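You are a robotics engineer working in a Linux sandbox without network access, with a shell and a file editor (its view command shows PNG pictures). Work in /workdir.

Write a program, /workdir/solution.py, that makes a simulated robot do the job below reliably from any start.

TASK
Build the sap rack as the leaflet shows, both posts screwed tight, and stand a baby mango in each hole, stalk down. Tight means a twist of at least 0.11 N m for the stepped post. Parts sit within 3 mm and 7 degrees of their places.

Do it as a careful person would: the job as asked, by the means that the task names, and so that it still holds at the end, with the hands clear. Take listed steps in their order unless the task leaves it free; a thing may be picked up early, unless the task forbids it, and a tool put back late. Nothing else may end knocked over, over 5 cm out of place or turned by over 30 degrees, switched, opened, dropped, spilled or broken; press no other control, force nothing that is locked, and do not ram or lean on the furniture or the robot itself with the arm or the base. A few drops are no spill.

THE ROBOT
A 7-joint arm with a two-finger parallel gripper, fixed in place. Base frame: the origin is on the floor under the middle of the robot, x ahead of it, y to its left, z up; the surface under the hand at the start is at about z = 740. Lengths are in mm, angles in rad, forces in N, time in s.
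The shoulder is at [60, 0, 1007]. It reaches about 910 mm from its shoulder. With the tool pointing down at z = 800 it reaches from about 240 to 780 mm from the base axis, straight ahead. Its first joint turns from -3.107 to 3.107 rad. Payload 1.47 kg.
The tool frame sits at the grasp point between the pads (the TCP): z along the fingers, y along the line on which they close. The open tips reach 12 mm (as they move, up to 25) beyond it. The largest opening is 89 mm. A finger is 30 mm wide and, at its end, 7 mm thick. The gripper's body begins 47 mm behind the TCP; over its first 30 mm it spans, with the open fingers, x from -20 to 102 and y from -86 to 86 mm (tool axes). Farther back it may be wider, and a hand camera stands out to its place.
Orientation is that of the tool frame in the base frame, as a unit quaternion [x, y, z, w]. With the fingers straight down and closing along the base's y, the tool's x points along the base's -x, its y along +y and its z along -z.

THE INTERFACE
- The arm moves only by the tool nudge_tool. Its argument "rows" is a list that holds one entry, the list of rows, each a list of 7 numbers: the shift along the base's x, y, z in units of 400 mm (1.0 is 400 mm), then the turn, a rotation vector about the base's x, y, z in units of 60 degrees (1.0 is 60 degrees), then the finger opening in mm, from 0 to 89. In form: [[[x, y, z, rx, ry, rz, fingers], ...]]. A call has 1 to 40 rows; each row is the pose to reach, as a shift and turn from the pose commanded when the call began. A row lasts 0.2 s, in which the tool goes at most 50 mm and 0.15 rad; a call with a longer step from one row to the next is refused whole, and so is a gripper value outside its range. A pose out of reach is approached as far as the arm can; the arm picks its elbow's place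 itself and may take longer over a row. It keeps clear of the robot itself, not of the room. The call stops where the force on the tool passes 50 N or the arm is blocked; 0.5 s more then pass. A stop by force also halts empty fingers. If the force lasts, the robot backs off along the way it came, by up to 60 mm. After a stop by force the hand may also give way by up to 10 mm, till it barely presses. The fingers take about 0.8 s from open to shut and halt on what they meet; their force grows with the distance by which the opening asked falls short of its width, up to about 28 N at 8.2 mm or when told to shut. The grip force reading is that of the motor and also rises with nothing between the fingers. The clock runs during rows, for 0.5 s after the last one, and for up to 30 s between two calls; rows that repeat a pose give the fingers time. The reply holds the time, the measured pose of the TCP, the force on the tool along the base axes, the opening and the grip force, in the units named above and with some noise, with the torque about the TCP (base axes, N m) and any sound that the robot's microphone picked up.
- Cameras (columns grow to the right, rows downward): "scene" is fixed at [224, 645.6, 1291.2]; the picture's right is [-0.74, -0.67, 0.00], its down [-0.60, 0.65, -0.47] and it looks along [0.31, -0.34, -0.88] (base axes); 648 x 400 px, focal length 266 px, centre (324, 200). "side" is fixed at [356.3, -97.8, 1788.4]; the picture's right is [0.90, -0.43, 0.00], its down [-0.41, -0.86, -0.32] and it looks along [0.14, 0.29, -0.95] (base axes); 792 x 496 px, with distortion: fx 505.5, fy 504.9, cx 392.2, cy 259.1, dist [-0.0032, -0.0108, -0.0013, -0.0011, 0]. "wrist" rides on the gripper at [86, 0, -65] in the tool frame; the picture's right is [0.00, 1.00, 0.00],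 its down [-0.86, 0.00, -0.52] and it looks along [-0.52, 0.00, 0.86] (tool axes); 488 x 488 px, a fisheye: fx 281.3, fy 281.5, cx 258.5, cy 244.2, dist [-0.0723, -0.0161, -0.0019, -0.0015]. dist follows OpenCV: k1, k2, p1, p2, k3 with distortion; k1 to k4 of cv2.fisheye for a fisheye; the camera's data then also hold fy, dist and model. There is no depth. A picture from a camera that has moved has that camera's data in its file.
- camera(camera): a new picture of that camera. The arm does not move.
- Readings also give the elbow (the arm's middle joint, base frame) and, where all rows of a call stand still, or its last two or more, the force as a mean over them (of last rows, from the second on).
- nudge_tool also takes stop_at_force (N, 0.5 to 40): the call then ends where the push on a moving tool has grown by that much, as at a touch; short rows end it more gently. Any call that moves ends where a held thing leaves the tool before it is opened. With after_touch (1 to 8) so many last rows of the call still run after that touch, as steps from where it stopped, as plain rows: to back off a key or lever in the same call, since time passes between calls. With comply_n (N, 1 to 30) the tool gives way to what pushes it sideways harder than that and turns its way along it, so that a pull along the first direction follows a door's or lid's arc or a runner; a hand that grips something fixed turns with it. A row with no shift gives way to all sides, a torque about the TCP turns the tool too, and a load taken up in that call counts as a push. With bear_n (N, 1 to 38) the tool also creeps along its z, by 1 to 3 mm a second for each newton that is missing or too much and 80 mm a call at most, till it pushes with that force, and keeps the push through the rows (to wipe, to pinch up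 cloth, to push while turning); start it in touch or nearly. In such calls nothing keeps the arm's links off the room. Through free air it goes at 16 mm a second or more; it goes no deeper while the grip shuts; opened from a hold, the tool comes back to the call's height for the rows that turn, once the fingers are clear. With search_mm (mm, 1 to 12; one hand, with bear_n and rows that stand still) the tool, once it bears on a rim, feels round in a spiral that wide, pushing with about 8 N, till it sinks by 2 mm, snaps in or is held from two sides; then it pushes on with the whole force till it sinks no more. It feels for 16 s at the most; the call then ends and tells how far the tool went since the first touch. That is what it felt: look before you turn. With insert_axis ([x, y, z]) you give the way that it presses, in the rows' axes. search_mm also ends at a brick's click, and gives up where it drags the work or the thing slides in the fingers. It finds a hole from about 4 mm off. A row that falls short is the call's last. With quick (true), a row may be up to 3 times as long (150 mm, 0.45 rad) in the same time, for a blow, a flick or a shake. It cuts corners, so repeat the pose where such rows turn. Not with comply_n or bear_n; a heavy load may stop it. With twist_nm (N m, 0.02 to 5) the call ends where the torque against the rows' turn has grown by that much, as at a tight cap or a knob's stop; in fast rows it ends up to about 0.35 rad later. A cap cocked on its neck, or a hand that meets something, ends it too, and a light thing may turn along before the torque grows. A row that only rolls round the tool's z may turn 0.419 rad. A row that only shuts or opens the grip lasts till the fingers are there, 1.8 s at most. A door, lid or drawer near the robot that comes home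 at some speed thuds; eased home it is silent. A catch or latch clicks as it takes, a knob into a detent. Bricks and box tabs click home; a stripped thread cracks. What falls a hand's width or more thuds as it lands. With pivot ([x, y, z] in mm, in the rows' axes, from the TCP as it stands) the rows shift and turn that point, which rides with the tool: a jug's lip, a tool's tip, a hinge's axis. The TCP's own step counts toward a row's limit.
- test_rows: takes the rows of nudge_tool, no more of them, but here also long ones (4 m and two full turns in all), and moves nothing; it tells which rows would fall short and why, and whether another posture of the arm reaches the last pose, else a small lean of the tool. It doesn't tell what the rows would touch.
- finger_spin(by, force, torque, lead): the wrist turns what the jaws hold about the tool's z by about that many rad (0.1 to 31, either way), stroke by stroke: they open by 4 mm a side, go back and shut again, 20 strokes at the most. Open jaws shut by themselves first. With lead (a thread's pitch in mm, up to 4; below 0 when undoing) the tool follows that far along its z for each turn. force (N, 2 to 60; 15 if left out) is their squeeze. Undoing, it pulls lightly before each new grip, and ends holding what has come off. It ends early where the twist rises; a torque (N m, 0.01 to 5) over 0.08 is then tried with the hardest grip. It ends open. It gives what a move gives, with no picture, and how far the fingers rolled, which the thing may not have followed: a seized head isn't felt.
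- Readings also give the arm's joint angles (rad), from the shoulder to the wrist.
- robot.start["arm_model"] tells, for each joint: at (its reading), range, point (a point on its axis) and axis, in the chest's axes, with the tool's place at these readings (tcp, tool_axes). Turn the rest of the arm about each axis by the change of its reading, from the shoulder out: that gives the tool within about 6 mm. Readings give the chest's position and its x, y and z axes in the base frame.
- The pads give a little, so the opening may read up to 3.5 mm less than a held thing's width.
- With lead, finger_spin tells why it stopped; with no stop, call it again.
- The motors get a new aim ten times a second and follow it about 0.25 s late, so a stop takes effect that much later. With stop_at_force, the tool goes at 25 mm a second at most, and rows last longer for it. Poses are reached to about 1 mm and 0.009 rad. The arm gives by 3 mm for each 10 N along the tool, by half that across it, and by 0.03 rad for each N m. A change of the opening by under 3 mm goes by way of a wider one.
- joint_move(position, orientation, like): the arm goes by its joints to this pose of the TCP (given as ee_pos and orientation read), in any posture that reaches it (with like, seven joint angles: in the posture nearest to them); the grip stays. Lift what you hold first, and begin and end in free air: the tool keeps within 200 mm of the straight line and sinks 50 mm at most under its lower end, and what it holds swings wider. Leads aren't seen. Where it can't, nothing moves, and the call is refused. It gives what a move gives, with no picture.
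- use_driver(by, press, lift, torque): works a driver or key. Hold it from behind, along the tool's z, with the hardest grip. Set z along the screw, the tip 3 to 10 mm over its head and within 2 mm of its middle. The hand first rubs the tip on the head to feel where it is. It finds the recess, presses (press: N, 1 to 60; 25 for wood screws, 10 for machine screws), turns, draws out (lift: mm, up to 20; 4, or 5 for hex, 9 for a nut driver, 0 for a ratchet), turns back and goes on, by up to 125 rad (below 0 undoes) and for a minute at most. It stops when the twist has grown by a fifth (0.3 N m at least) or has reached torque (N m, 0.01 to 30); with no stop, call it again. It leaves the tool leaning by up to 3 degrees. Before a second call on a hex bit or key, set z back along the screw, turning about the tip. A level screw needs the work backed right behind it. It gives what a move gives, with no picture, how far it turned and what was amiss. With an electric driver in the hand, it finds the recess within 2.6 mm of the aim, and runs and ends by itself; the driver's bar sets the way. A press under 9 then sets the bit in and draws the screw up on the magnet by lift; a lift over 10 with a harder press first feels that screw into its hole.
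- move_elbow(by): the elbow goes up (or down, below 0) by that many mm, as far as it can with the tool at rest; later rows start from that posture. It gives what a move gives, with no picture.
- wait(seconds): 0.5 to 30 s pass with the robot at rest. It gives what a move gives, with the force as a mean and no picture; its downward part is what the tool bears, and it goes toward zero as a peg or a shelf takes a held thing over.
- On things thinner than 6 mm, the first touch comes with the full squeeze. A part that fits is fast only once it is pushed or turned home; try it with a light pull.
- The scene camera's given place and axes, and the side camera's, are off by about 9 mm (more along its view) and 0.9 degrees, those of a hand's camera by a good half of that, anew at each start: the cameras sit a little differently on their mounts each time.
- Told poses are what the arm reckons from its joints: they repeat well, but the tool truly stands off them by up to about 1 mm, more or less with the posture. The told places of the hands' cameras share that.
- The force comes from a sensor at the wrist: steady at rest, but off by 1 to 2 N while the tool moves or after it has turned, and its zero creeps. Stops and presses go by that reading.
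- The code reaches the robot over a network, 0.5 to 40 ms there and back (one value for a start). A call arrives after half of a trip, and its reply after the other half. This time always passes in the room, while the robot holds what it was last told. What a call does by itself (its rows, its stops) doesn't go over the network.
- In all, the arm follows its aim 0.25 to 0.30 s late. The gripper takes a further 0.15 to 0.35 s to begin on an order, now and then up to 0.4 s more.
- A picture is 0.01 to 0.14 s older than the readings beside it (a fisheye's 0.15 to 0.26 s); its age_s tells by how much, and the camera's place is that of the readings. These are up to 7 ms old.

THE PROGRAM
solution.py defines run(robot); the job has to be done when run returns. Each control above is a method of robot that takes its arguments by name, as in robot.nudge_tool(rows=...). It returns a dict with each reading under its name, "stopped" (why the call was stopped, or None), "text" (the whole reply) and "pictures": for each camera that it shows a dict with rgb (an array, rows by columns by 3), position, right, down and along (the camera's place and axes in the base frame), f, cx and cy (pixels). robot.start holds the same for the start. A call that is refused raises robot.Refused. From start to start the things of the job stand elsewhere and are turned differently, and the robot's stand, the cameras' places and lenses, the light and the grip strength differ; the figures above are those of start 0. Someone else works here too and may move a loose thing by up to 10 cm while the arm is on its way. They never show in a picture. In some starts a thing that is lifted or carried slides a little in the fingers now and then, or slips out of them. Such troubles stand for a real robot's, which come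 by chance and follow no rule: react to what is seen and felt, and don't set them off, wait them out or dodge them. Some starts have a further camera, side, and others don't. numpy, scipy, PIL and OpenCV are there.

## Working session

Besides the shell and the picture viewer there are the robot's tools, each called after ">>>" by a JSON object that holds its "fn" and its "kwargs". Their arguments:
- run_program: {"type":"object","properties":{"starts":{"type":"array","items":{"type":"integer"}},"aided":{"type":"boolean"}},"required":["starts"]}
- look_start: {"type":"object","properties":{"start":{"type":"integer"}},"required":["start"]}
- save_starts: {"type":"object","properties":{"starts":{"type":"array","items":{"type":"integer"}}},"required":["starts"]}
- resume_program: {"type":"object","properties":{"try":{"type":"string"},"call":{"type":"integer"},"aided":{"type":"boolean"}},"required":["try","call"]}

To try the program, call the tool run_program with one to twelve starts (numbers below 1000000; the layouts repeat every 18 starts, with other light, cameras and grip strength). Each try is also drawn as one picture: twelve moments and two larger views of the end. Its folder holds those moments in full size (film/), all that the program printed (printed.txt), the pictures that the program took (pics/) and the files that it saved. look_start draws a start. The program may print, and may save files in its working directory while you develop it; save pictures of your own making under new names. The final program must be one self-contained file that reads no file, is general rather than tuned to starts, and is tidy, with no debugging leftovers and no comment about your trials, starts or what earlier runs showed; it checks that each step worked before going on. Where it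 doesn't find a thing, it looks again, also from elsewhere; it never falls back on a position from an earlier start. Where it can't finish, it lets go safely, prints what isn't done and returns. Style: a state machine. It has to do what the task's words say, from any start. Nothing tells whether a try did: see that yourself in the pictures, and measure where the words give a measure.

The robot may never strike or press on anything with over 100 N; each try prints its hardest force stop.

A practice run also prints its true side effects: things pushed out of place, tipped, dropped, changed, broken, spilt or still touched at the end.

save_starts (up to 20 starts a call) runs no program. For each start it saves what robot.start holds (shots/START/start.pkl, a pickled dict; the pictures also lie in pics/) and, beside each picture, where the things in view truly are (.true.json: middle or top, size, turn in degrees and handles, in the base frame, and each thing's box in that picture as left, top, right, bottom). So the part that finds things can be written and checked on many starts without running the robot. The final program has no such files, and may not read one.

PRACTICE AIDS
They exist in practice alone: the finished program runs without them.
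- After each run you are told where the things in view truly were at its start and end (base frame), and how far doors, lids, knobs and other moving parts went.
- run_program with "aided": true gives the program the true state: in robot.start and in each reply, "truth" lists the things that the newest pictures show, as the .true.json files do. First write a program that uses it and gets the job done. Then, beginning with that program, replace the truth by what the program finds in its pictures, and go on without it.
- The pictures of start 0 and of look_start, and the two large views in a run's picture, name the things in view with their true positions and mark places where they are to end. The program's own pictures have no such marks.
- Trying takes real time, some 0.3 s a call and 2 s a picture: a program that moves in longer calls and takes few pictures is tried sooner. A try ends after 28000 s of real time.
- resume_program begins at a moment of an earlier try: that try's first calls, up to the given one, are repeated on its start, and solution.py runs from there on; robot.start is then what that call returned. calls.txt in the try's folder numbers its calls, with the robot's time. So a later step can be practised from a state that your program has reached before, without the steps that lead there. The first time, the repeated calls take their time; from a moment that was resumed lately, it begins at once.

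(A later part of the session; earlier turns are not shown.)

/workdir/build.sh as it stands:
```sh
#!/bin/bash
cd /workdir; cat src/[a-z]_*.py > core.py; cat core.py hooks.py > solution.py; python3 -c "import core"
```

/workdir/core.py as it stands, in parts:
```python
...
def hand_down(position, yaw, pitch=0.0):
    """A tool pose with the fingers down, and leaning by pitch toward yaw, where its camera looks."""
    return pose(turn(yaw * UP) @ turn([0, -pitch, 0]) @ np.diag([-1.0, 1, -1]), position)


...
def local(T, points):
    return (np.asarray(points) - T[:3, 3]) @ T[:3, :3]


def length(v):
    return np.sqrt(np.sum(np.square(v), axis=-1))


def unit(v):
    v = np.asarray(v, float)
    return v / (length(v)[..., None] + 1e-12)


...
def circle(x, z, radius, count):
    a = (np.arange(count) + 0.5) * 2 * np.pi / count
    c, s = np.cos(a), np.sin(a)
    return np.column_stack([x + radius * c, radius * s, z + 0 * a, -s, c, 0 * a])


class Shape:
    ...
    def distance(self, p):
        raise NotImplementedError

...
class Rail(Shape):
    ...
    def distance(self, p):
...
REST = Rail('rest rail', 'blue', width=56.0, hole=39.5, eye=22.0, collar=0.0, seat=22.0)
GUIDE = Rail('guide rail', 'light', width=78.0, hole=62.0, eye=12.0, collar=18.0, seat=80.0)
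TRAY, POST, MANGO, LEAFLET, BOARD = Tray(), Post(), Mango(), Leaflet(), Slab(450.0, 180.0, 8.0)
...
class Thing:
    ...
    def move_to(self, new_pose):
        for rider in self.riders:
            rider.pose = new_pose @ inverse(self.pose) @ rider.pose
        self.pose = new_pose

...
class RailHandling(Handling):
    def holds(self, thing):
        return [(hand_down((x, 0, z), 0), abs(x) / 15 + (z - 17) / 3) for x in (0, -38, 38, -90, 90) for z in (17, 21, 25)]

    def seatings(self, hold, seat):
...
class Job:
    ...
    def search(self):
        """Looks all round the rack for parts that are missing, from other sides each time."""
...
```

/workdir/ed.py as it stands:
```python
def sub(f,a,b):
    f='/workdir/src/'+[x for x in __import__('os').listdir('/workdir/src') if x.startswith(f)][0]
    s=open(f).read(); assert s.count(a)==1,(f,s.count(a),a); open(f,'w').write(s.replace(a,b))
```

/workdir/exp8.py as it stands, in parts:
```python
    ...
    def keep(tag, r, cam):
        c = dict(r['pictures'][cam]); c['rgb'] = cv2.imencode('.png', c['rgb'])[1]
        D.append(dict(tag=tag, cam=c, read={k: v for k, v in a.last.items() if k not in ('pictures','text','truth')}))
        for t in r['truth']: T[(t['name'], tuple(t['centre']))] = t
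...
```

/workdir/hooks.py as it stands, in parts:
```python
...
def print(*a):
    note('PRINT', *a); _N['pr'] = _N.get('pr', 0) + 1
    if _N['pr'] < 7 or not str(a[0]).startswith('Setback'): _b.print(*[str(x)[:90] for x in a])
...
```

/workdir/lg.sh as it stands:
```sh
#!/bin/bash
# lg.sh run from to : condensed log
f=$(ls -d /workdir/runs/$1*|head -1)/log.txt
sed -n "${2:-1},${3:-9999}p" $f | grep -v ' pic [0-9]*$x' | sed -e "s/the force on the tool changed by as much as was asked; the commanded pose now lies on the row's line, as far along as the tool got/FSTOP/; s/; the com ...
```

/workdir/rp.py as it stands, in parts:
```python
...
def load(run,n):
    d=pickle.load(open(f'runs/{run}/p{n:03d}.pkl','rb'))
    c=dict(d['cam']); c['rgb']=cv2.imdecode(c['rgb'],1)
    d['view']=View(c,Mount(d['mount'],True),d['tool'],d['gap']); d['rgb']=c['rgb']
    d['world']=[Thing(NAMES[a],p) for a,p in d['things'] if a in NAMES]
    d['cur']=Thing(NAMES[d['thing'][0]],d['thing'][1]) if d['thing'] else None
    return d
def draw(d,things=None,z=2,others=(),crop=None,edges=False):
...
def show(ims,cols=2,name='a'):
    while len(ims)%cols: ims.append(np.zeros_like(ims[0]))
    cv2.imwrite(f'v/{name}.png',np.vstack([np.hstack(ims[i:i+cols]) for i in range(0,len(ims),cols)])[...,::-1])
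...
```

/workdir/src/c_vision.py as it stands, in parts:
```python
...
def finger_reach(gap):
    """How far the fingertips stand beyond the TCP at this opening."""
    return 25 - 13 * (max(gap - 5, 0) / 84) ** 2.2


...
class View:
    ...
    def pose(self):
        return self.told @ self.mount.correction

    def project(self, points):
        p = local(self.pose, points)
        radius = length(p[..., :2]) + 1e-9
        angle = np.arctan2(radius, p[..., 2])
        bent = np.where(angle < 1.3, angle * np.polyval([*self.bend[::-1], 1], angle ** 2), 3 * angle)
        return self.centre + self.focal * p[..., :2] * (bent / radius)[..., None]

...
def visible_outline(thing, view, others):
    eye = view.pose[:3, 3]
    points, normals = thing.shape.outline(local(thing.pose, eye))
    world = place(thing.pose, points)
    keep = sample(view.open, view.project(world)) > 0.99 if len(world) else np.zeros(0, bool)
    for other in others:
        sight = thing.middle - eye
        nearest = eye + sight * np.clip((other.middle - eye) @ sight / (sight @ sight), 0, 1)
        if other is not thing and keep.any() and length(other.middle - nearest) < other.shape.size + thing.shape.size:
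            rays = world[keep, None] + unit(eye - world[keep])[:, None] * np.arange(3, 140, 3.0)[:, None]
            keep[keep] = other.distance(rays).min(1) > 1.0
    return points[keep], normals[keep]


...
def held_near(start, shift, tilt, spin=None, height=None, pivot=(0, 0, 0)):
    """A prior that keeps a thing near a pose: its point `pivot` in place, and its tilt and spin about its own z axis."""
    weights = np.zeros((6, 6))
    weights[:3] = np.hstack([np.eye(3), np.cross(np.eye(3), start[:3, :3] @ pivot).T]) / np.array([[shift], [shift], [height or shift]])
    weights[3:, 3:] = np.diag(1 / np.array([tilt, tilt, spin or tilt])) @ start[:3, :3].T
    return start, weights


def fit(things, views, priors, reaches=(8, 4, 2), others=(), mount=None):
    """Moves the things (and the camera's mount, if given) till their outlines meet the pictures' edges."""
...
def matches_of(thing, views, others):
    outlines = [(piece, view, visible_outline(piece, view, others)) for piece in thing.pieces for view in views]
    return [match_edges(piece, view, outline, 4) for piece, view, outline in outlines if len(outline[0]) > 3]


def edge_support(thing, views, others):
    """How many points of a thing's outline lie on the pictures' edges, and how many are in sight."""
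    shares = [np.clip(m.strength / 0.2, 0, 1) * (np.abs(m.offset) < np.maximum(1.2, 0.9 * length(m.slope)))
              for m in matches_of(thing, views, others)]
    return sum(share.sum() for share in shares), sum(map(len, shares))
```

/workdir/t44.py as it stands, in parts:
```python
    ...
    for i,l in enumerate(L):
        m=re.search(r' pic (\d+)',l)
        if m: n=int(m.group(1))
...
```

```bash
cd /workdir && W=170 ./lg.sh 027_start834437 518 533| grep -v ' pic '; W=170 ./lg.sh 027_start834437 598 613| grep -v ' pic '; echo; W=170 ./lg.sh 027_start785713 538 554| grep -v ' pic '; echo;  W=170 ./lg.sh 027_start363860 243 272| grep -v ' pic '; echo; W=170 ./lg.sh 027_start941533 486 516
```

```text
== grasp after #434
 #435 nudge_ t827 [471. 72.6 957.2] F[ 0.1 -0.1 -0.2] g60.0/0.0 
 #436 joint_ t828 [451.4 89.8 946.7] F[ 0.4 -0.2 -0.1] g60.0/0.1 dq0.02 J[ 0.2 -0.2 0. 2.3 0. 1. 0.3] 
 #439 nudge_ t832 [451.1 88.4 908. ] F[ 0. 0.2 -0.1] g60.0/0.0 sf5 
 #442 nudge_ t837 [451.3 88.6 861. ] F[0. 0. 0.1] g60.0/0.0 sf5 
 #443 nudge_ t839 [451.3 88.9 861.3] F[0.3 0.9 0.6] g45.6/5.6 
 >grasp mango [454.6 91.2 820.4] y21.4 e-79.8 lk0.92
== straighten after #444
 #445 nudge_ t842 [450.8 88.6 866.8] F[-0.1 0.2 -1.2] g45.2/5.5 
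 #446 nudge_ t844 [463.5 91.1 868.5] F[ 0.2 0.4 -1.2] g44.4/4.1 
 #447 nudge_ t846 [463. 90.1 867. ] F[ 0.1 -0.5 0.9] g44.0/0.7 stopped in row 4: the held thing left the tool 
 >straighten mango [454.6 91.2 820.4] y21.4 e-79.8 lk0.92
PRINT Setback: the baby mango slipped out.
== recover after #447
 #489 nudge_ t897 [ 479.6 -148.1 955.9] F[-0.1 -0.1 0.3] g60.0/0.0 
 #490 joint_ t898 [ 459.5 -143.7 945.3] F[0.2 0.2 0.3] g60.0/0.0 dq0.08 J[-0.3 -0.1 -0.1 2.2 -0. 1. -0.1] 
 #493 nudge_ t902 [ 460. -143.4 907.4] F[-0.1 0.1 0.1] g60.0/0.0 sf5 
 #496 nudge_ t907 [ 460. -144.7 861.2] F[ 0.1 -0.1 0. ] g60.0/0.1 sf5 
 #497 nudge_ t908 [ 459.7 -143.9 861.7] F[0.2 0.3 0.8] g44.8/5.8 
 #499 nudge_ t911 [ 459.6 -143.9 861.6] F[ 0.2 -0. 0.2] g48.8/0.0 
 #500 nudge_ t913 [ 459.4 -144.2 861.8] F[0.3 0.7 1.6] g43.6/9.8 
 >grasp mango [ 459.4 -139.9 820.3] y94.1 e-81.2 lk0.88
== straighten after #501
 #502 nudge_ t915 [ 459.9 -143.7 867.2] F[ 0.1 0.5 -1.1] g42.4/3.6 
 #503 nudge_ t916 [ 459.9 -142.3 868.2] F[0.5 0.7 0.1] g42.8/0.0 stopped in row 3: the held thing left the tool 
 >straighten mango [ 459.4 -139.9 820.3] y94.1 e-81.2 lk0.88
PRINT Setback: the baby mango slipped out.
== recover after #503

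== grasp after #455
 #456 nudge_ t821 [475.2 310.6 957.3] F[-2.3 -0.6 -0.5] g60.1/0.1 
 #457 joint_ t823 [490.1 313.5 948.2] F[-4.3 -1.7 -0.7] g60.1/0.1 dq0.00 J[ 0. 0.3 0.7 1.8 -0.3 1.2 -2.8] 
 #460 nudge_ t826 [491.4 310.9 910.7] F[-0.1 0.1 0.1] g60.1/0.2 sf5 
 #463 nudge_ t831 [494. 307.2 863.5] F[0.1 0. 0. ] g60.1/0.1 sf5 
 #464 nudge_ t834 [494. 307.2 863.6] F[-0. -0.1 0.1] g43.2/5.5 
 #466 nudge_ t836 [493.9 307.4 863.7] F[-0.1 0.1 0.1] g46.1/0.3 
 #467 nudge_ t838 [494.3 307.3 863.9] F[-0.9 0.6 0.4] g42.8/8.4 
 >grasp mango [496.1 301.6 819.2] y-80.4 e-84.2 lk0.89
== straighten after #468
 #469 nudge_ t841 [493.8 306.6 869.7] F[ 0.1 -0.6 -1.1] g41.0/5.8 
 #470 nudge_ t843 [493.2 300.7 871.7] F[-0.1 0. 0.1] g53.3/0.0 stopped in row 5: the held thing left the tool 
 >straighten mango [496.1 301.6 819.2] y-80.4 e-84.2 lk0.89
PRINT Setback: the baby mango slipped out.
== recover after #470

== grasp after #199
 #200 nudge_ t457 [ 420.5 -214.5 940.4] F[-0.2 -0.1 0.7] g67.7/0.1 
 #201 joint_ t458 [ 355.3 -176.8 897.8] F[0. 0.2 0.5] g67.7/0.1 dq0.03 J[-0.6 -0.3 0. 2.6 0. 0.9 1. ] 
 #204 nudge_ t463 [ 354.9 -177.1 840.1] F[-0.2 0.1 -0.1] g67.7/0.1 sf5 
 #207 nudge_ t469 [ 357. -177.5 775. ] F[-0.6 -0.1 1.2] g67.7/0.1 sf5 stopped in row 24: FSTOP 
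 >grasp t rail [ 356.3 -177.4 763.9] y92.1 e0.0 lk0.98
PRINT Setback: a move ended early (stopped in row 24: FSTOP).
== recover after #207
 #208 nudge_ t472 [ 355.5 -177.3 897.6] F[-0.1 0.1 0.5] g67.7/0.0 
== choose after #208
== locate after #208
 #209 nudge_ t474 [ 355.5 -177.4 897.5] F[-0.2 0.1 0.3] g88.4/0.1 
 #210 joint_ t475 [ 319.3 -241.6 940.3] F[-0.1 -0.2 -0.2] g88.4/0.1 dq0.02 J[-0.9 -0.3 -0. 2.4 0.3 1.1 1. ] 
 #213 joint_ t478 [ 369.6 -185.6 954.5] F[-0.5 0. 0.2] g88.4/0.1 dq0.01 J[-0.5 -0.4 -0. 2.4 0. 1.1 -0. ] 
 >locate t rail [ 356.1 -177.3 763.9] y92.1 e0.1 lk0.99
 plan cost 6.1 slant 0 roll 1 cam True pull None
== grasp after #215
 #216 nudge_ t481 [ 369.5 -185.8 954.3] F[-0.3 -0. 0.2] g67.7/0.0 
 #217 joint_ t484 [ 354.4 -177. 900.9] F[ 0. -0.1 0. ] g67.7/0.0 dq0.04 J[-0.5 -0.3 -0. 2.6 -0. 0.9 -2.1] 
 #220 nudge_ t488 [ 354.6 -177.7 844. ] F[ 0.1 -0.1 0.2] g67.7/0.0 sf5 
 #223 nudge_ t495 [ 356.4 -177.5 776. ] F[ 0.1 0.6 -0.4] g67.7/0.1 sf5 
 #224 nudge_ t497 [ 356.3 -177.5 776.2] F[-0.2 0.3 0.3] g56.0/27.9 
 #225 nudge_ t499 [ 356. -177.1 790.3] F[ 0.1 0.3 -1.2] g56.0/27.7 sf4.5 
 #226 nudge_ t501 [ 353.8 -177.9 901.4] F[ 0.1 0.4 -1.3] g56.0/27.6 

 #414 pic 84
 >see_in_hand mango [352.7 604.9 852.8] y-37.0 e6.2 lk0.93
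 inhand [ 4. 0.3 11.8] [ 1.2 -0.1 0.5]
 #415 joint_ t782 [419. 537. 939.9] F[ 2. 0.4 -1.5] g50.8/6.7 dq0.04 J[ 0.8 0.5 -0. 1.6 1. 1. 1.2] 
 #416 joint_ t785 [556.4 222.4 951.1] F[ 1.9 0.5 -0.3] g50.8/7.3 dq0.15 J[ 0.4 -0. -0.1 2.4 2.3 0.6 0.5] 
 #418 pic 85
 >see_in_hand mango [563.1 229.3 943.3] y-104.4 e-85.0 lk0.84
 inhand [ 4. 0.3 11.8] [ 1.2 -0.1 0.5]
 goal [563.5 228.3 853.3] p tray [508.8 282.8 753.8] y-44.9 e-0.0 lk0.87
PRINT Setback: the rack is not seen under the hand.
== recover after #418
== put_back after #418
 #419 joint_ t790 [413.6 539.2 934.9] F[ 1.9 0.3 -1.2] g50.8/6.6 dq0.02 J[ 0.8 0.5 -0.1 1.6 1. 1. 1.2] 
 #420 joint_ t792 [346.9 609.7 862.2] F[-0.2 -0.1 -1.7] g50.8/7.0 dq0.01 J[ 1.3 1. -0.1 0.9 -0.3 1.4 2. ] 
 #421 nudge_ t798 [346.1 610.3 778.1] F[ 0.1 0. -1.4] g50.8/7.2 sf3 
 #422 nudge_ t799 [346.1 610.3 778.1] F[ 0.1 0.1 -0.3] g69.7/0.0 
 #423 nudge_ t802 [345.5 610.3 862.7] F[ 0. 0.2 -0.1] g69.7/0.0 
== choose after #423
== find_rack after #423
 #424 joint_ t803 [345.2 609.7 888. ] F[ 0.2 0.7 -1.4] g69.7/0.0 dq0.00 J[ 1.3 0.9 -0.1 0.9 -0.3 1.4 2. ] 
 #425 joint_ t804 [346. 488.2 890.7] F[-1.3 -0.1 0.5] g69.7/0.0 dq0.02 J[ 1.4 1.1 -0.2 0.8 -0.6 2. 2.3] 
 #426 joint_ t805 [345.8 487.9 835.9] F[-1.3 -0.2 0.4] g69.7/0.1 dq0.03 J[ 1.4 1.2 -0.2 0.7 -0.6 2. 2.3] 
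 #428 pic 86
 #429 joint_ t808 [345.6 488. 926.1] F[-1.3 -0.2 0.8] g69.7/0.0 dq0.01 J[ 1.4 1.1 -0.2 0.7 -0.6 2. 2.3] 
 #430 joint_ t809 [517.8 351.7 925.5] F[ 0.2 -0.3 0.1] g69.7/0.1 dq0.01 J[ 0.8 0.7 -0.1 1.1 -0.1 1.7 1.7] 
 #431 joint_ t811 [626.5 158.5 924.6] F[1.1 0.4 0.3] g69.7/0.0 dq0.01 J[ 0.2 0.5 -0. 1.5 0.3 1.3 1.1] 
 #432 joint_ t813 [627.3 156.9 908. ] F[1.1 0.3 0.4] g69.7/0.1 dq0.00 J[ 0.2 0.5 -0. 1.5 0.3 1.2 1.1] 
 #434 pic 87
== choose after #434
== locate after #434
 #435 nudge_ t818 [627.3 157.1 907.9] F[1.1 0.3 0.3] g88.4/0.0 
```

```bash
cd /workdir && W=170 ./lg.sh 027_start363860 235 250| grep ' pic '; python3 - <<'E'
from rp import *
ims=[draw(load('027_start363860',n),things=[],z=2) for n in (42,43)]+[draw(load('027_start941533',85),z=2),draw(load('027_start363860',8),things=[],z=2)]
ims=[(255*(i/255.)**0.7).astype(np.uint8) for i in ims]
show(ims)
E
```

```text
 #196 pic 39
 #199 pic 40
 #203 pic 41
 #206 pic 42
```

View /workdir/v/a.png

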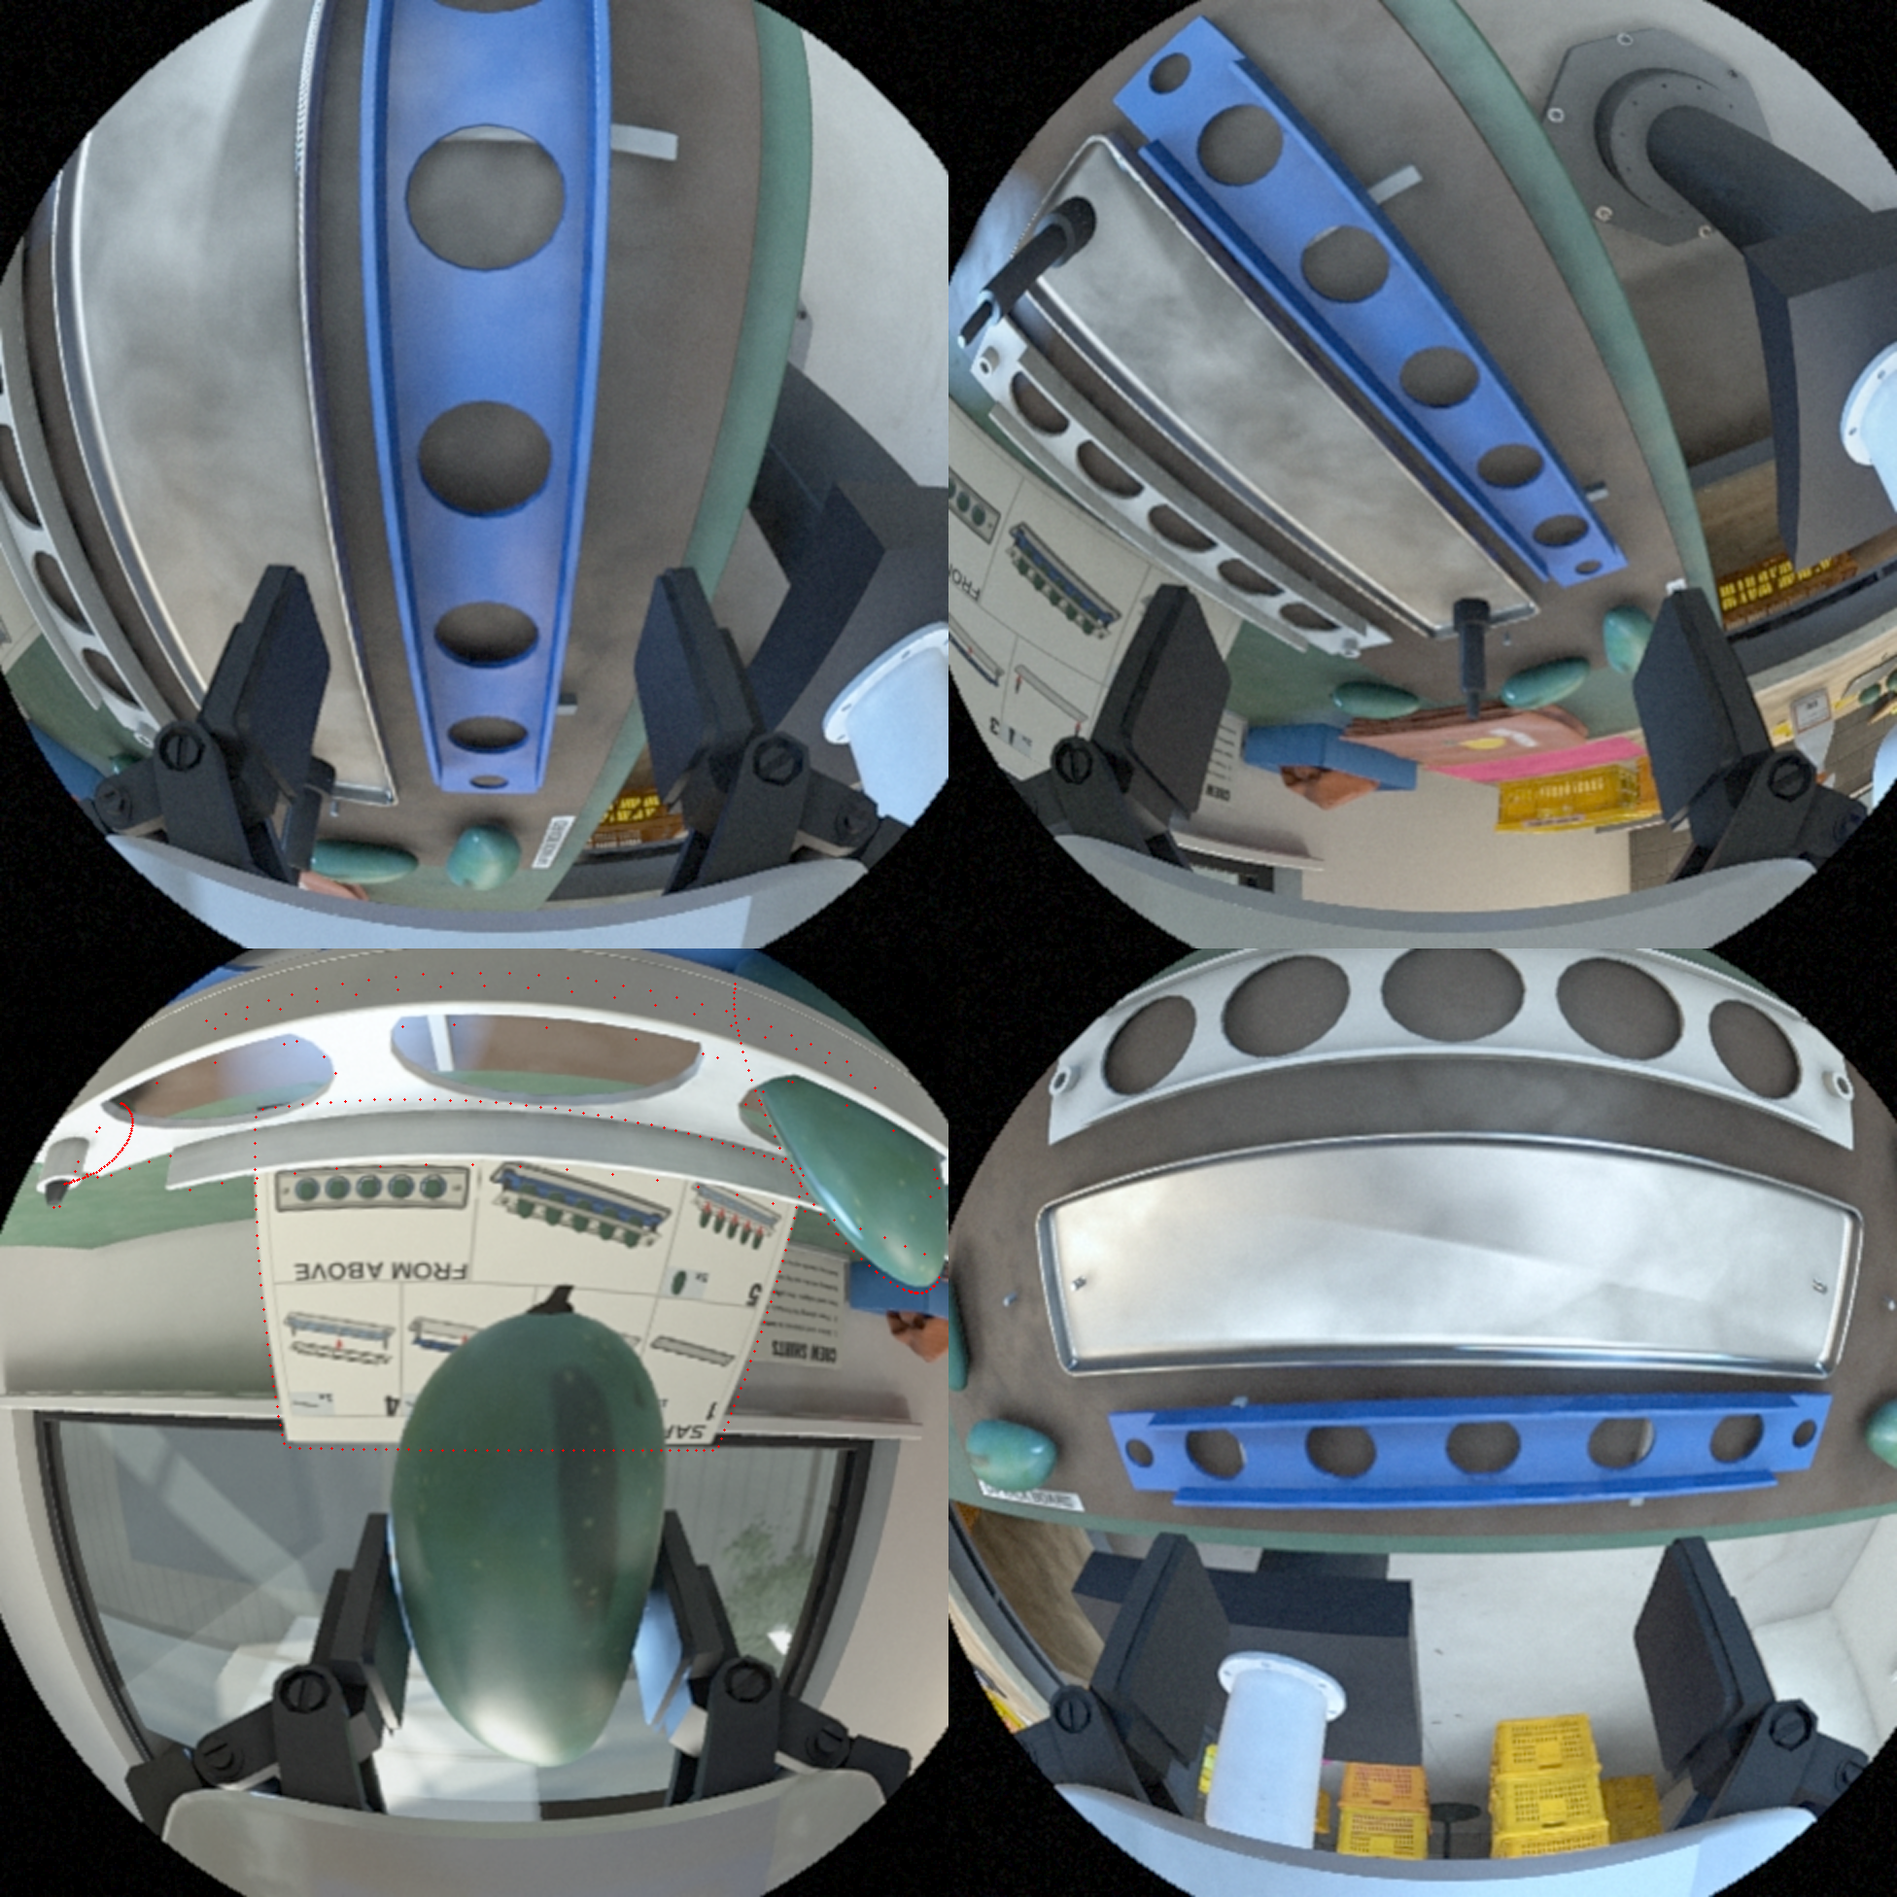

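```bash
cd /workdir && cat > t45.py <<'E'
# in-hand slides and gap jumps
import glob,re,sys,numpy as np
v=lambda s:np.array(list(map(float,s.split())))
for pre in sys.argv[1:]:
  for f in sorted(glob.glob(f'runs/{pre}*/log.txt')):
    L=open(f).read().split('\n'); last=None; out=[]
    for i,l in enumerate(L):
        if l.startswith('== grasp'): last=None
        if l.startswith('   inhand'):
            B=re.findall(r'\[([^\]]*)\]',l); p,r=v(B[0]),v(B[1]); nm=L[i-1].split()[1:3]
            if np.linalg.norm(r)>5 and last is None or last is not None and (np.linalg.norm(p-last[0])>2.5 or np.linalg.norm(r-last[1])>4): out.append(f'{i}:{nm[0] if nm[0]=="mango" else nm[0]+nm[1]} p{p if last is None else (p-last[0]).round(1)} r{r}')
            last=(p,r)
        if 'left the tool' in l and 'PRINT' not in l: out.append(f'{i}:LEFT '+re.search(r'g[\d.]+/[\d.]+',l).group(0))
    if out: print(f[5:21],' | '.join(out))
E
python3 t45.py 024 026 027
cat > t46.py <<'E'
# rack check at aim: true vs moved
from rp import *
import glob,re
rows=[]
for f in sorted(glob.glob('runs/027*/log.txt')):
    run=f.split('/')[1]; L=open(f).read().split('\n')
    for i,l in enumerate(L):
        m=re.search(r' pic (\d+)',l)
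        if not m or not any(x.startswith('   goal') for x in L[i+1:i+5]): continue
        d=load(run,int(m.group(1)))
        if d['cur'].shape in (REST,GUIDE): continue
        rack=[w for w in d['world'] if w.shape is TRAY][0]
        rack.riders=[w for w in d['world'] if w is not rack and w.shape in (POST,REST,GUIDE,MANGO) and abs(local(rack.pose,w.at)[1])<5 and (w.shape is not POST or abs(local(rack.pose,w.at)[0])>200)]
        o=d['world']+[d['cur']]; r=[]
        p0=rack.pose
        for s in ([0,0,0],[12,0,0],[0,12,0],[30,30,0]):
            rack.move_to(p0@pose(position=s)); a,b=edge_support(rack,[d['view']],o); r+=[a/max(b,1),b]
        rows.append([d['cur'].shape is MANGO]+r)
R=np.array(rows); np.set_printoptions(precision=2)
print(len(R)); print(R[np.argsort(R[:,1])][:10]); print(np.percentile(R,[5,25,50,75,95],axis=0))
E
python3 t46.py
```

```text
024_start23/log. 459:mango p[ 3.6 -0.9 11.9] r[ 6.7 -1.1  3.5]
024_start26/log. 189:dpost p[-4.1 -0.5  0.4] r[ 0.4 -5.1 -0. ]
024_start31/log. 189:dpost p[-9.9  0.6  6.1] r[-0.3 -3.7 -0.9] | 193:dpost p[-10.    1.3   6.4] r[ 0.9 -6.8  1.5] | 197:dpost p[-10.3   0.    5.8] r[ 0.8 -9.5  1.3] | 207:dpost p[-9.8  0.2  6.1] r[  0.5 -12.1   0.6] | 246:dpost p[ 3.2 -0.2  0.2] r[ 0.9  3.6 -0.1] | 250:dpost p[-2.9  0.4  3.6] r[ 0.1 -1.5 -0.1] | 534:mango p[ 4.1 -0.9 12.7] r[ 5.2 -0.5  2.4] | 586:mango p[-4.  -0.5  1.3] r[-4.1 -1.9  0.9]
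024_start40/log. 163:dpost p[-2.5  0.1 -3.6] r[ 0.1 -0.2  0.1] | 258:trail p[-1.9  0.4 12.1] r[ 0.3  5.5 -0.1] | 514:mango p[ 3.7 -1.2 11.8] r[ 6.2 -0.5  2.9] | 519:mango p[4.5 1.7 1.5] r[6.1 1.7 2.6]
024_start42/log. 404:mango p[-2.9  1.3 13.9] r[-6.8  0.3  4.3] | 584:LEFT g69.9/0.6 | 625:mango p[ 3.5  0.1 15.5] r[-3.6 -4.9 -2.5]
024_start46/log. 434:mango p[-17.8  -0.6   4.8] r[ -4.3 -30.7   0.8] | 438:mango p[ 2.5 -1.  -7.3] r[ -4.8 -41.7   1.7]
026_start140898/ 311:mango p[-2.6  0.7 14.8] r[-3.4  2.7  2.6] | 646:LEFT g42.8/2.8
026_start160293/ 215:LEFT g0.0/20.2 | 460:mango p[ 0.2 -0.2  1.4] r[ 0.4 11.5 -0.1] | 530:mango p[-17.5  -0.2  21. ] r[ 4.2 -2.8  0.2] | 629:LEFT g40.8/0.5
026_start302698/ 266:mango p[-3.7  0.9 12.3] r[-6.9  0.7  3.8] | 390:mango p[-2.   1.2 13.2] r[-8.8  0.6  6. ] | 465:mango p[-15.1   1.4   8.2] r[-0.7 -8.8 -1.6] | 469:mango p[ 0.8 -0.6  8.2] r[-0.8  2.8  0.1]
026_start558884/ 407:mango p[ 4.1 -0.5 12.4] r[ 5.2 -0.6  2.4] | 548:mango p[-16.4  -0.6  19.9] r[-5.9  1.2  4.8]
026_start586237/ 510:mango p[-2.3  1.2 14. ] r[-5.8  0.8  4.3] | 604:mango p[ 3.4  1.  16.7] r[-5.1 -0.9 -0.5] | 638:LEFT g48.1/0.0
026_start673258/ 268:trail p[1.  0.4 5.4] r[0.2 3.6 0.1] | 487:LEFT g47.2/0.0 | 546:mango p[ 3.7 -2.1 12.3] r[14.1 -1.8  5.1] | 551:mango p[ 2.9  2.7 -2.4] r[13.7  0.8  4.8] | 773:LEFT g44.4/1.0
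026_start76238/l 541:mango p[-2.6 -1.4 13.6] r[ 7.3 -0.1 -4.7]
026_start770436/ 309:mango p[-0.3  0.2  0.6] r[ 0.1 -5.3 -0.2] | 506:mango p[5.9 0.8 2.7] r[2.  0.3 1.1]
026_start899474/ 169:dpost p[ 2.1 -0.4 -1.4] r[ 0.  -0.8  0.2] | 381:LEFT g41.7/1.5
026_start902778/ 548:LEFT g67.9/0.0 | 567:LEFT g56.3/1.8
026_start948191/ 423:mango p[ 3.   0.1 -2.4] r[-0.2  1.5 -0.4]
027_start185615/ 428:mango p[5.8 0.  1.8] r[ 2.3 -1.3  0.5] | 481:mango p[4.5 0.5 3.4] r[3.6 1.5 2.7] | 551:mango p[ 1.5 -0.3 18. ] r[-7.1 -2.8 -3.6] | 555:mango p[ 4.2  0.2 -0.2] r[-8.1 -3.7 -4.2]
027_start320757/ 395:mango p[ 4.4 -0.5 11.4] r[4.3 0.7 2.9]
027_start363860/ 439:mango p[ 3.5 -1.6 11.2] r[ 7.6 -0.   3.5]
027_start548178/ 359:mango p[-2.9  0.3  2.2] r[-1.5 -2.5 -1.8] | 411:mango p[ 4.5 -0.4  0. ] r[ 1.7 -0.6 -0.3] | 496:mango p[5.4 0.  2. ] r[ 1.  -1.4 -0.1] | 603:mango p[ 0.8 -0.1  3.1] r[ 1.1 -6.9  1.1]
027_start653131/ 364:mango p[3.3 1.4 0.4] r[1.8 0.4 0.1] | 418:mango p[6.6 0.1 5. ] r[1.6 2.4 0.9]
027_start774441/ 461:mango p[7.7 0.5 3.9] r[1.6 7.2 0.4]
027_start785713/ 392:mango p[ 2.9  1.  -1.9] r[1.9 0.4 0.5] | 550:LEFT g53.3/0.0
027_start834437/ 529:LEFT g44.0/0.7 | 609:LEFT g42.8/0.0
027_start941533/ 368:mango p[ 0.7 -0.4  4. ] r[ 1.3 11.7  0.5] | 633:mango p[5.1 1.  3.9] r[ 0.3  2.9 -0.9]
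027_start972382/ 427:mango p[ 3.7 -0.7 12.2] r[ 7.8 -1.2  3. ]
100
[[  1.     0.2   40.     0.08  43.     0.1   53.     0.03  77.  ]
 [  1.     0.25  96.     0.15 111.     0.07 104.     0.03 129.  ]
 [  1.     0.25 255.     0.25 236.     0.05 269.     0.06 239.  ]
 [  1.     0.32  30.     0.14  29.     0.24  37.     0.02  65.  ]
 [  1.     0.42 119.     0.2  130.     0.14 151.     0.13 190.  ]
 [  1.     0.45 153.     0.24 166.     0.09 139.     0.09 156.  ]
 [  1.     0.48 185.     0.27 185.     0.07 178.     0.08 176.  ]
 [  1.     0.49 149.     0.34 146.     0.08 147.     0.06 125.  ]
 [  1.     0.52  64.     0.54  56.     0.01  40.     0.54  12.  ]
 [  1.     0.54 174.     0.28 178.     0.06 184.     0.11 172.  ]]
[[  0.     0.45  40.     0.2   40.     0.05  39.95   0.    35.25]
 [  0.     0.64  58.     0.37  59.25   0.09  57.75   0.03  58.25]
 [  1.     0.81  87.5    0.47  79.5    0.13  96.     0.06  91.  ]
 [  1.     0.9  135.75   0.57 140.25   0.21 148.     0.09 165.25]
 [  1.     0.97 234.25   0.69 236.05   0.43 228.15   0.25 230.45]]
```

```bash
cd /workdir && cat > t46.py <<'E'
# rack check at aim: true vs moved
from rp import *
import glob,re
rows=[]; ims=[]
for f in sorted(glob.glob('runs/02[67]*/log.txt')):
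    run=f.split('/')[1]; L=open(f).read().split('\n')
    for i,l in enumerate(L):
        m=re.search(r' pic (\d+)',l)
        if not m or not any(x.startswith('   goal') for x in L[i+1:i+5]): continue
        d=load(run,int(m.group(1)))
        if d['cur'].shape in (REST,GUIDE): continue
        rack=[w for w in d['world'] if w.shape is TRAY][0]
        rack.riders=[w for w in d['world'] if w is not rack and w.shape in (POST,REST,GUIDE,MANGO) and abs(local(rack.pose,w.at)[1])<5 and (w.shape is not POST or abs(local(rack.pose,w.at)[0])>200)]
        o=d['world']+[d['cur']]; r=[]
        p0=rack.pose
        fit([rack], [d['view']], [held_near(rack.pose, 0.3, 0.0005, 0.001, 0.2)], (3, 2), o); p1=rack.pose
        for s in ([0,0,0],[12,0,0],[0,12,0],[30,30,0]):
            rack.move_to(p1@pose(position=s)); M=matches_of(rack,[d['view']],o)
            if not M: r+=[1,0,1,0]; continue
            off,sl,st=(np.concatenate(x) for x in zip(*[(m.offset,length(m.slope),m.strength) for m in M]))
            sh=np.clip(st/.2,0,1)*(np.abs(off)<np.maximum(1.2,.9*sl)); k=sl<3
            r+=[sh.mean(),len(sh),sh[k].sum()/max(k.sum(),1),k.sum()]
        rows.append(r+[length(p1[:3,3]-p0[:3,3])])
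        if r[0]<0.45 and r[1]>39:
            rack.move_to(p1); im=(255*(draw(d,[],z=1)/255.)**.7).astype(np.uint8)
            for m in matches_of(rack,[d['view']],o):
                ok=np.clip(m.strength/.2,0,1)*(np.abs(m.offset)<np.maximum(1.2,.9*length(m.slope)))
                for u,k in zip(d['view'].project(m.points),ok): cv2.circle(im,(int(u[0]+.5),int(u[1]+.5)),1,(0,255,0) if k>.5 else (255,0,0),-1)
            ims.append(im); print(run,m and i)
R=np.array(rows); np.set_printoptions(precision=2)
print(len(R)); print(R[np.argsort(R[:,0])][:10,[0,1,2,3,-1]]); print(np.percentile(R,[5,25,50,75,95],axis=0)); show(ims[:6],3)
E
python3 t46.py
```

```text
026_start140898 268
026_start140898 524
026_start302698 347
026_start558884 339
026_start586237 158
026_start76238 777
026_start902778 281
027_start653131 268
027_start941533 267
027_start941533 490
206
[[  0.08  20.     0.08  20.     0.01]
 [  0.2   40.     0.22  37.     0.06]
 [  0.26  96.     0.26  96.     0.21]
 [  0.32 111.     0.32 111.     0.05]
 [  0.33 253.     0.33 253.     0.66]
 [  0.35 114.     0.35 114.     0.14]
 [  0.35  30.     0.35  30.     0.08]
 [  0.35 121.     0.35 121.     0.14]
 [  0.36 109.     0.36 109.     0.16]
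 [  0.36 105.     0.36 105.     0.2 ]]
[[  0.4   40.     0.4   37.25   0.24  39.25   0.24  36.5    0.05  38.25   0.05  37.25   0.    33.75   0.    30.     0.08]
 [  0.63  58.25   0.63  58.     0.36  56.     0.36  56.     0.09  58.     0.09  58.     0.02  57.5    0.02  57.5    0.16]
 [  0.8   88.     0.8   88.     0.45  82.5    0.44  82.5    0.14  95.     0.14  95.     0.05 107.     0.05 107.     0.23]
 [  0.92 144.25   0.93 144.25   0.59 144.75   0.59 144.75   0.23 153.     0.23 153.     0.09 163.     0.09 163.     0.32]
 [  0.97 235.25   0.97 235.25   0.71 227.75   0.71 227.75   0.43 231.5    0.43 231.5    0.27 231.75   0.27 231.75   0.56]]
```

View /workdir/v/a.png

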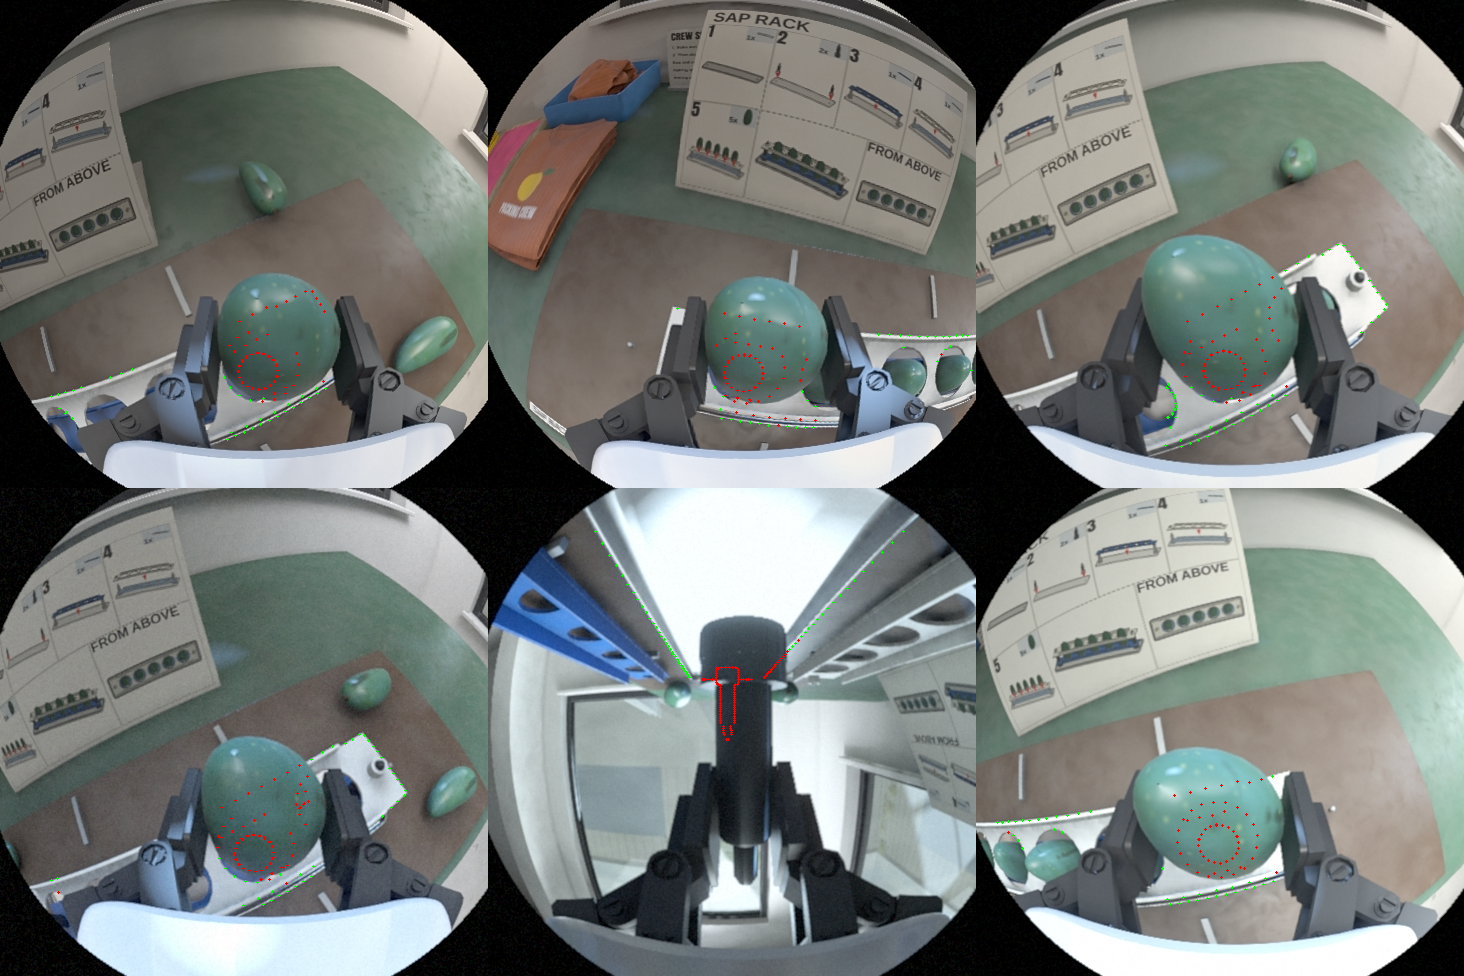

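```bash
cd /workdir && cat > e1.py <<'E'
from ed import sub
sub('c','''            rays = world[keep, None] + unit(eye - world[keep])[:, None] * np.arange(3, 140, 3.0)[:, None]
            keep[keep] = other.distance(rays).min(1) > 1.0
''','''            ray = unit(eye - world[keep])
            first = np.maximum(np.sum((other.middle - world[keep]) * ray, 1) - other.shape.size, 3)
            along = np.minimum(first[:, None] + np.arange(0, 137, 3.0), length(eye - world[keep])[:, None])
            keep[keep] = other.distance(world[keep, None] + ray[:, None] * along[..., None]).min(1) > 1.0
''')
sub('g','''        return [(hand_down((x, 0, z), 0), abs(x) / 15 + (z - 17) / 3) for x in (0, -38, 38, -90, 90) for z in (17, 21, 25)]
''','''        return [(hand_down((x, 0, finger_reach(self.width) + rise), 0), abs(x) / 15 + rise / 3)
                for x in (0, -38, 38, -90, 90) for rise in (1, 4.5, 8)]
''')
E
python3 e1.py && ./build.sh && sed -i "s/        o=d\['world'\]+\[d\['cur'\]\]; r=\[\]/        d['cur'].pose=d['tool']@inverse(d['hold']); o=d['world']+[d['cur']]; r=[]/; s/r\[0\]<0.45/r[0]<0.6/" t46.py && python3 t46.py
```

```text
026_start140898 407
026_start558884 69
026_start902778 130
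027_start941533 267
027_start941533 490
027_start941533 593
206
[[  0.08  20.     0.08  20.     0.01]
 [  0.2   40.     0.22  37.     0.06]
 [  0.35  30.     0.35  30.     0.08]
 [  0.47 171.     0.47 171.     0.67]
 [  0.53  50.     0.5   44.     0.14]
 [  0.53  64.     0.53  64.     0.06]
 [  0.57  44.     0.57  44.     0.18]
 [  0.59  41.     0.59  41.     0.08]
 [  0.6   43.     0.6   43.     0.29]
 [  0.61 119.     0.61 119.     0.42]]
[[  0.64  36.25   0.64  35.25   0.31  38.25   0.31  36.     0.05  35.5    0.05  35.25   0.    31.5    0.    28.75   0.08]
 [  0.81  51.25   0.81  51.25   0.43  50.25   0.43  50.25   0.11  50.25   0.11  50.     0.02  53.     0.02  53.     0.15]
 [  0.89  75.     0.89  75.     0.53  76.     0.53  76.     0.15  79.5    0.15  79.5    0.06  83.5    0.06  83.5    0.22]
 [  0.95 117.75   0.95 117.75   0.63 119.75   0.63 119.75   0.23 117.75   0.24 117.75   0.1  133.     0.1  133.     0.32]
 [  1.   181.     1.   181.     0.78 177.75   0.78 177.75   0.45 176.5    0.45 176.5    0.27 195.25   0.27 195.25   0.56]]
```

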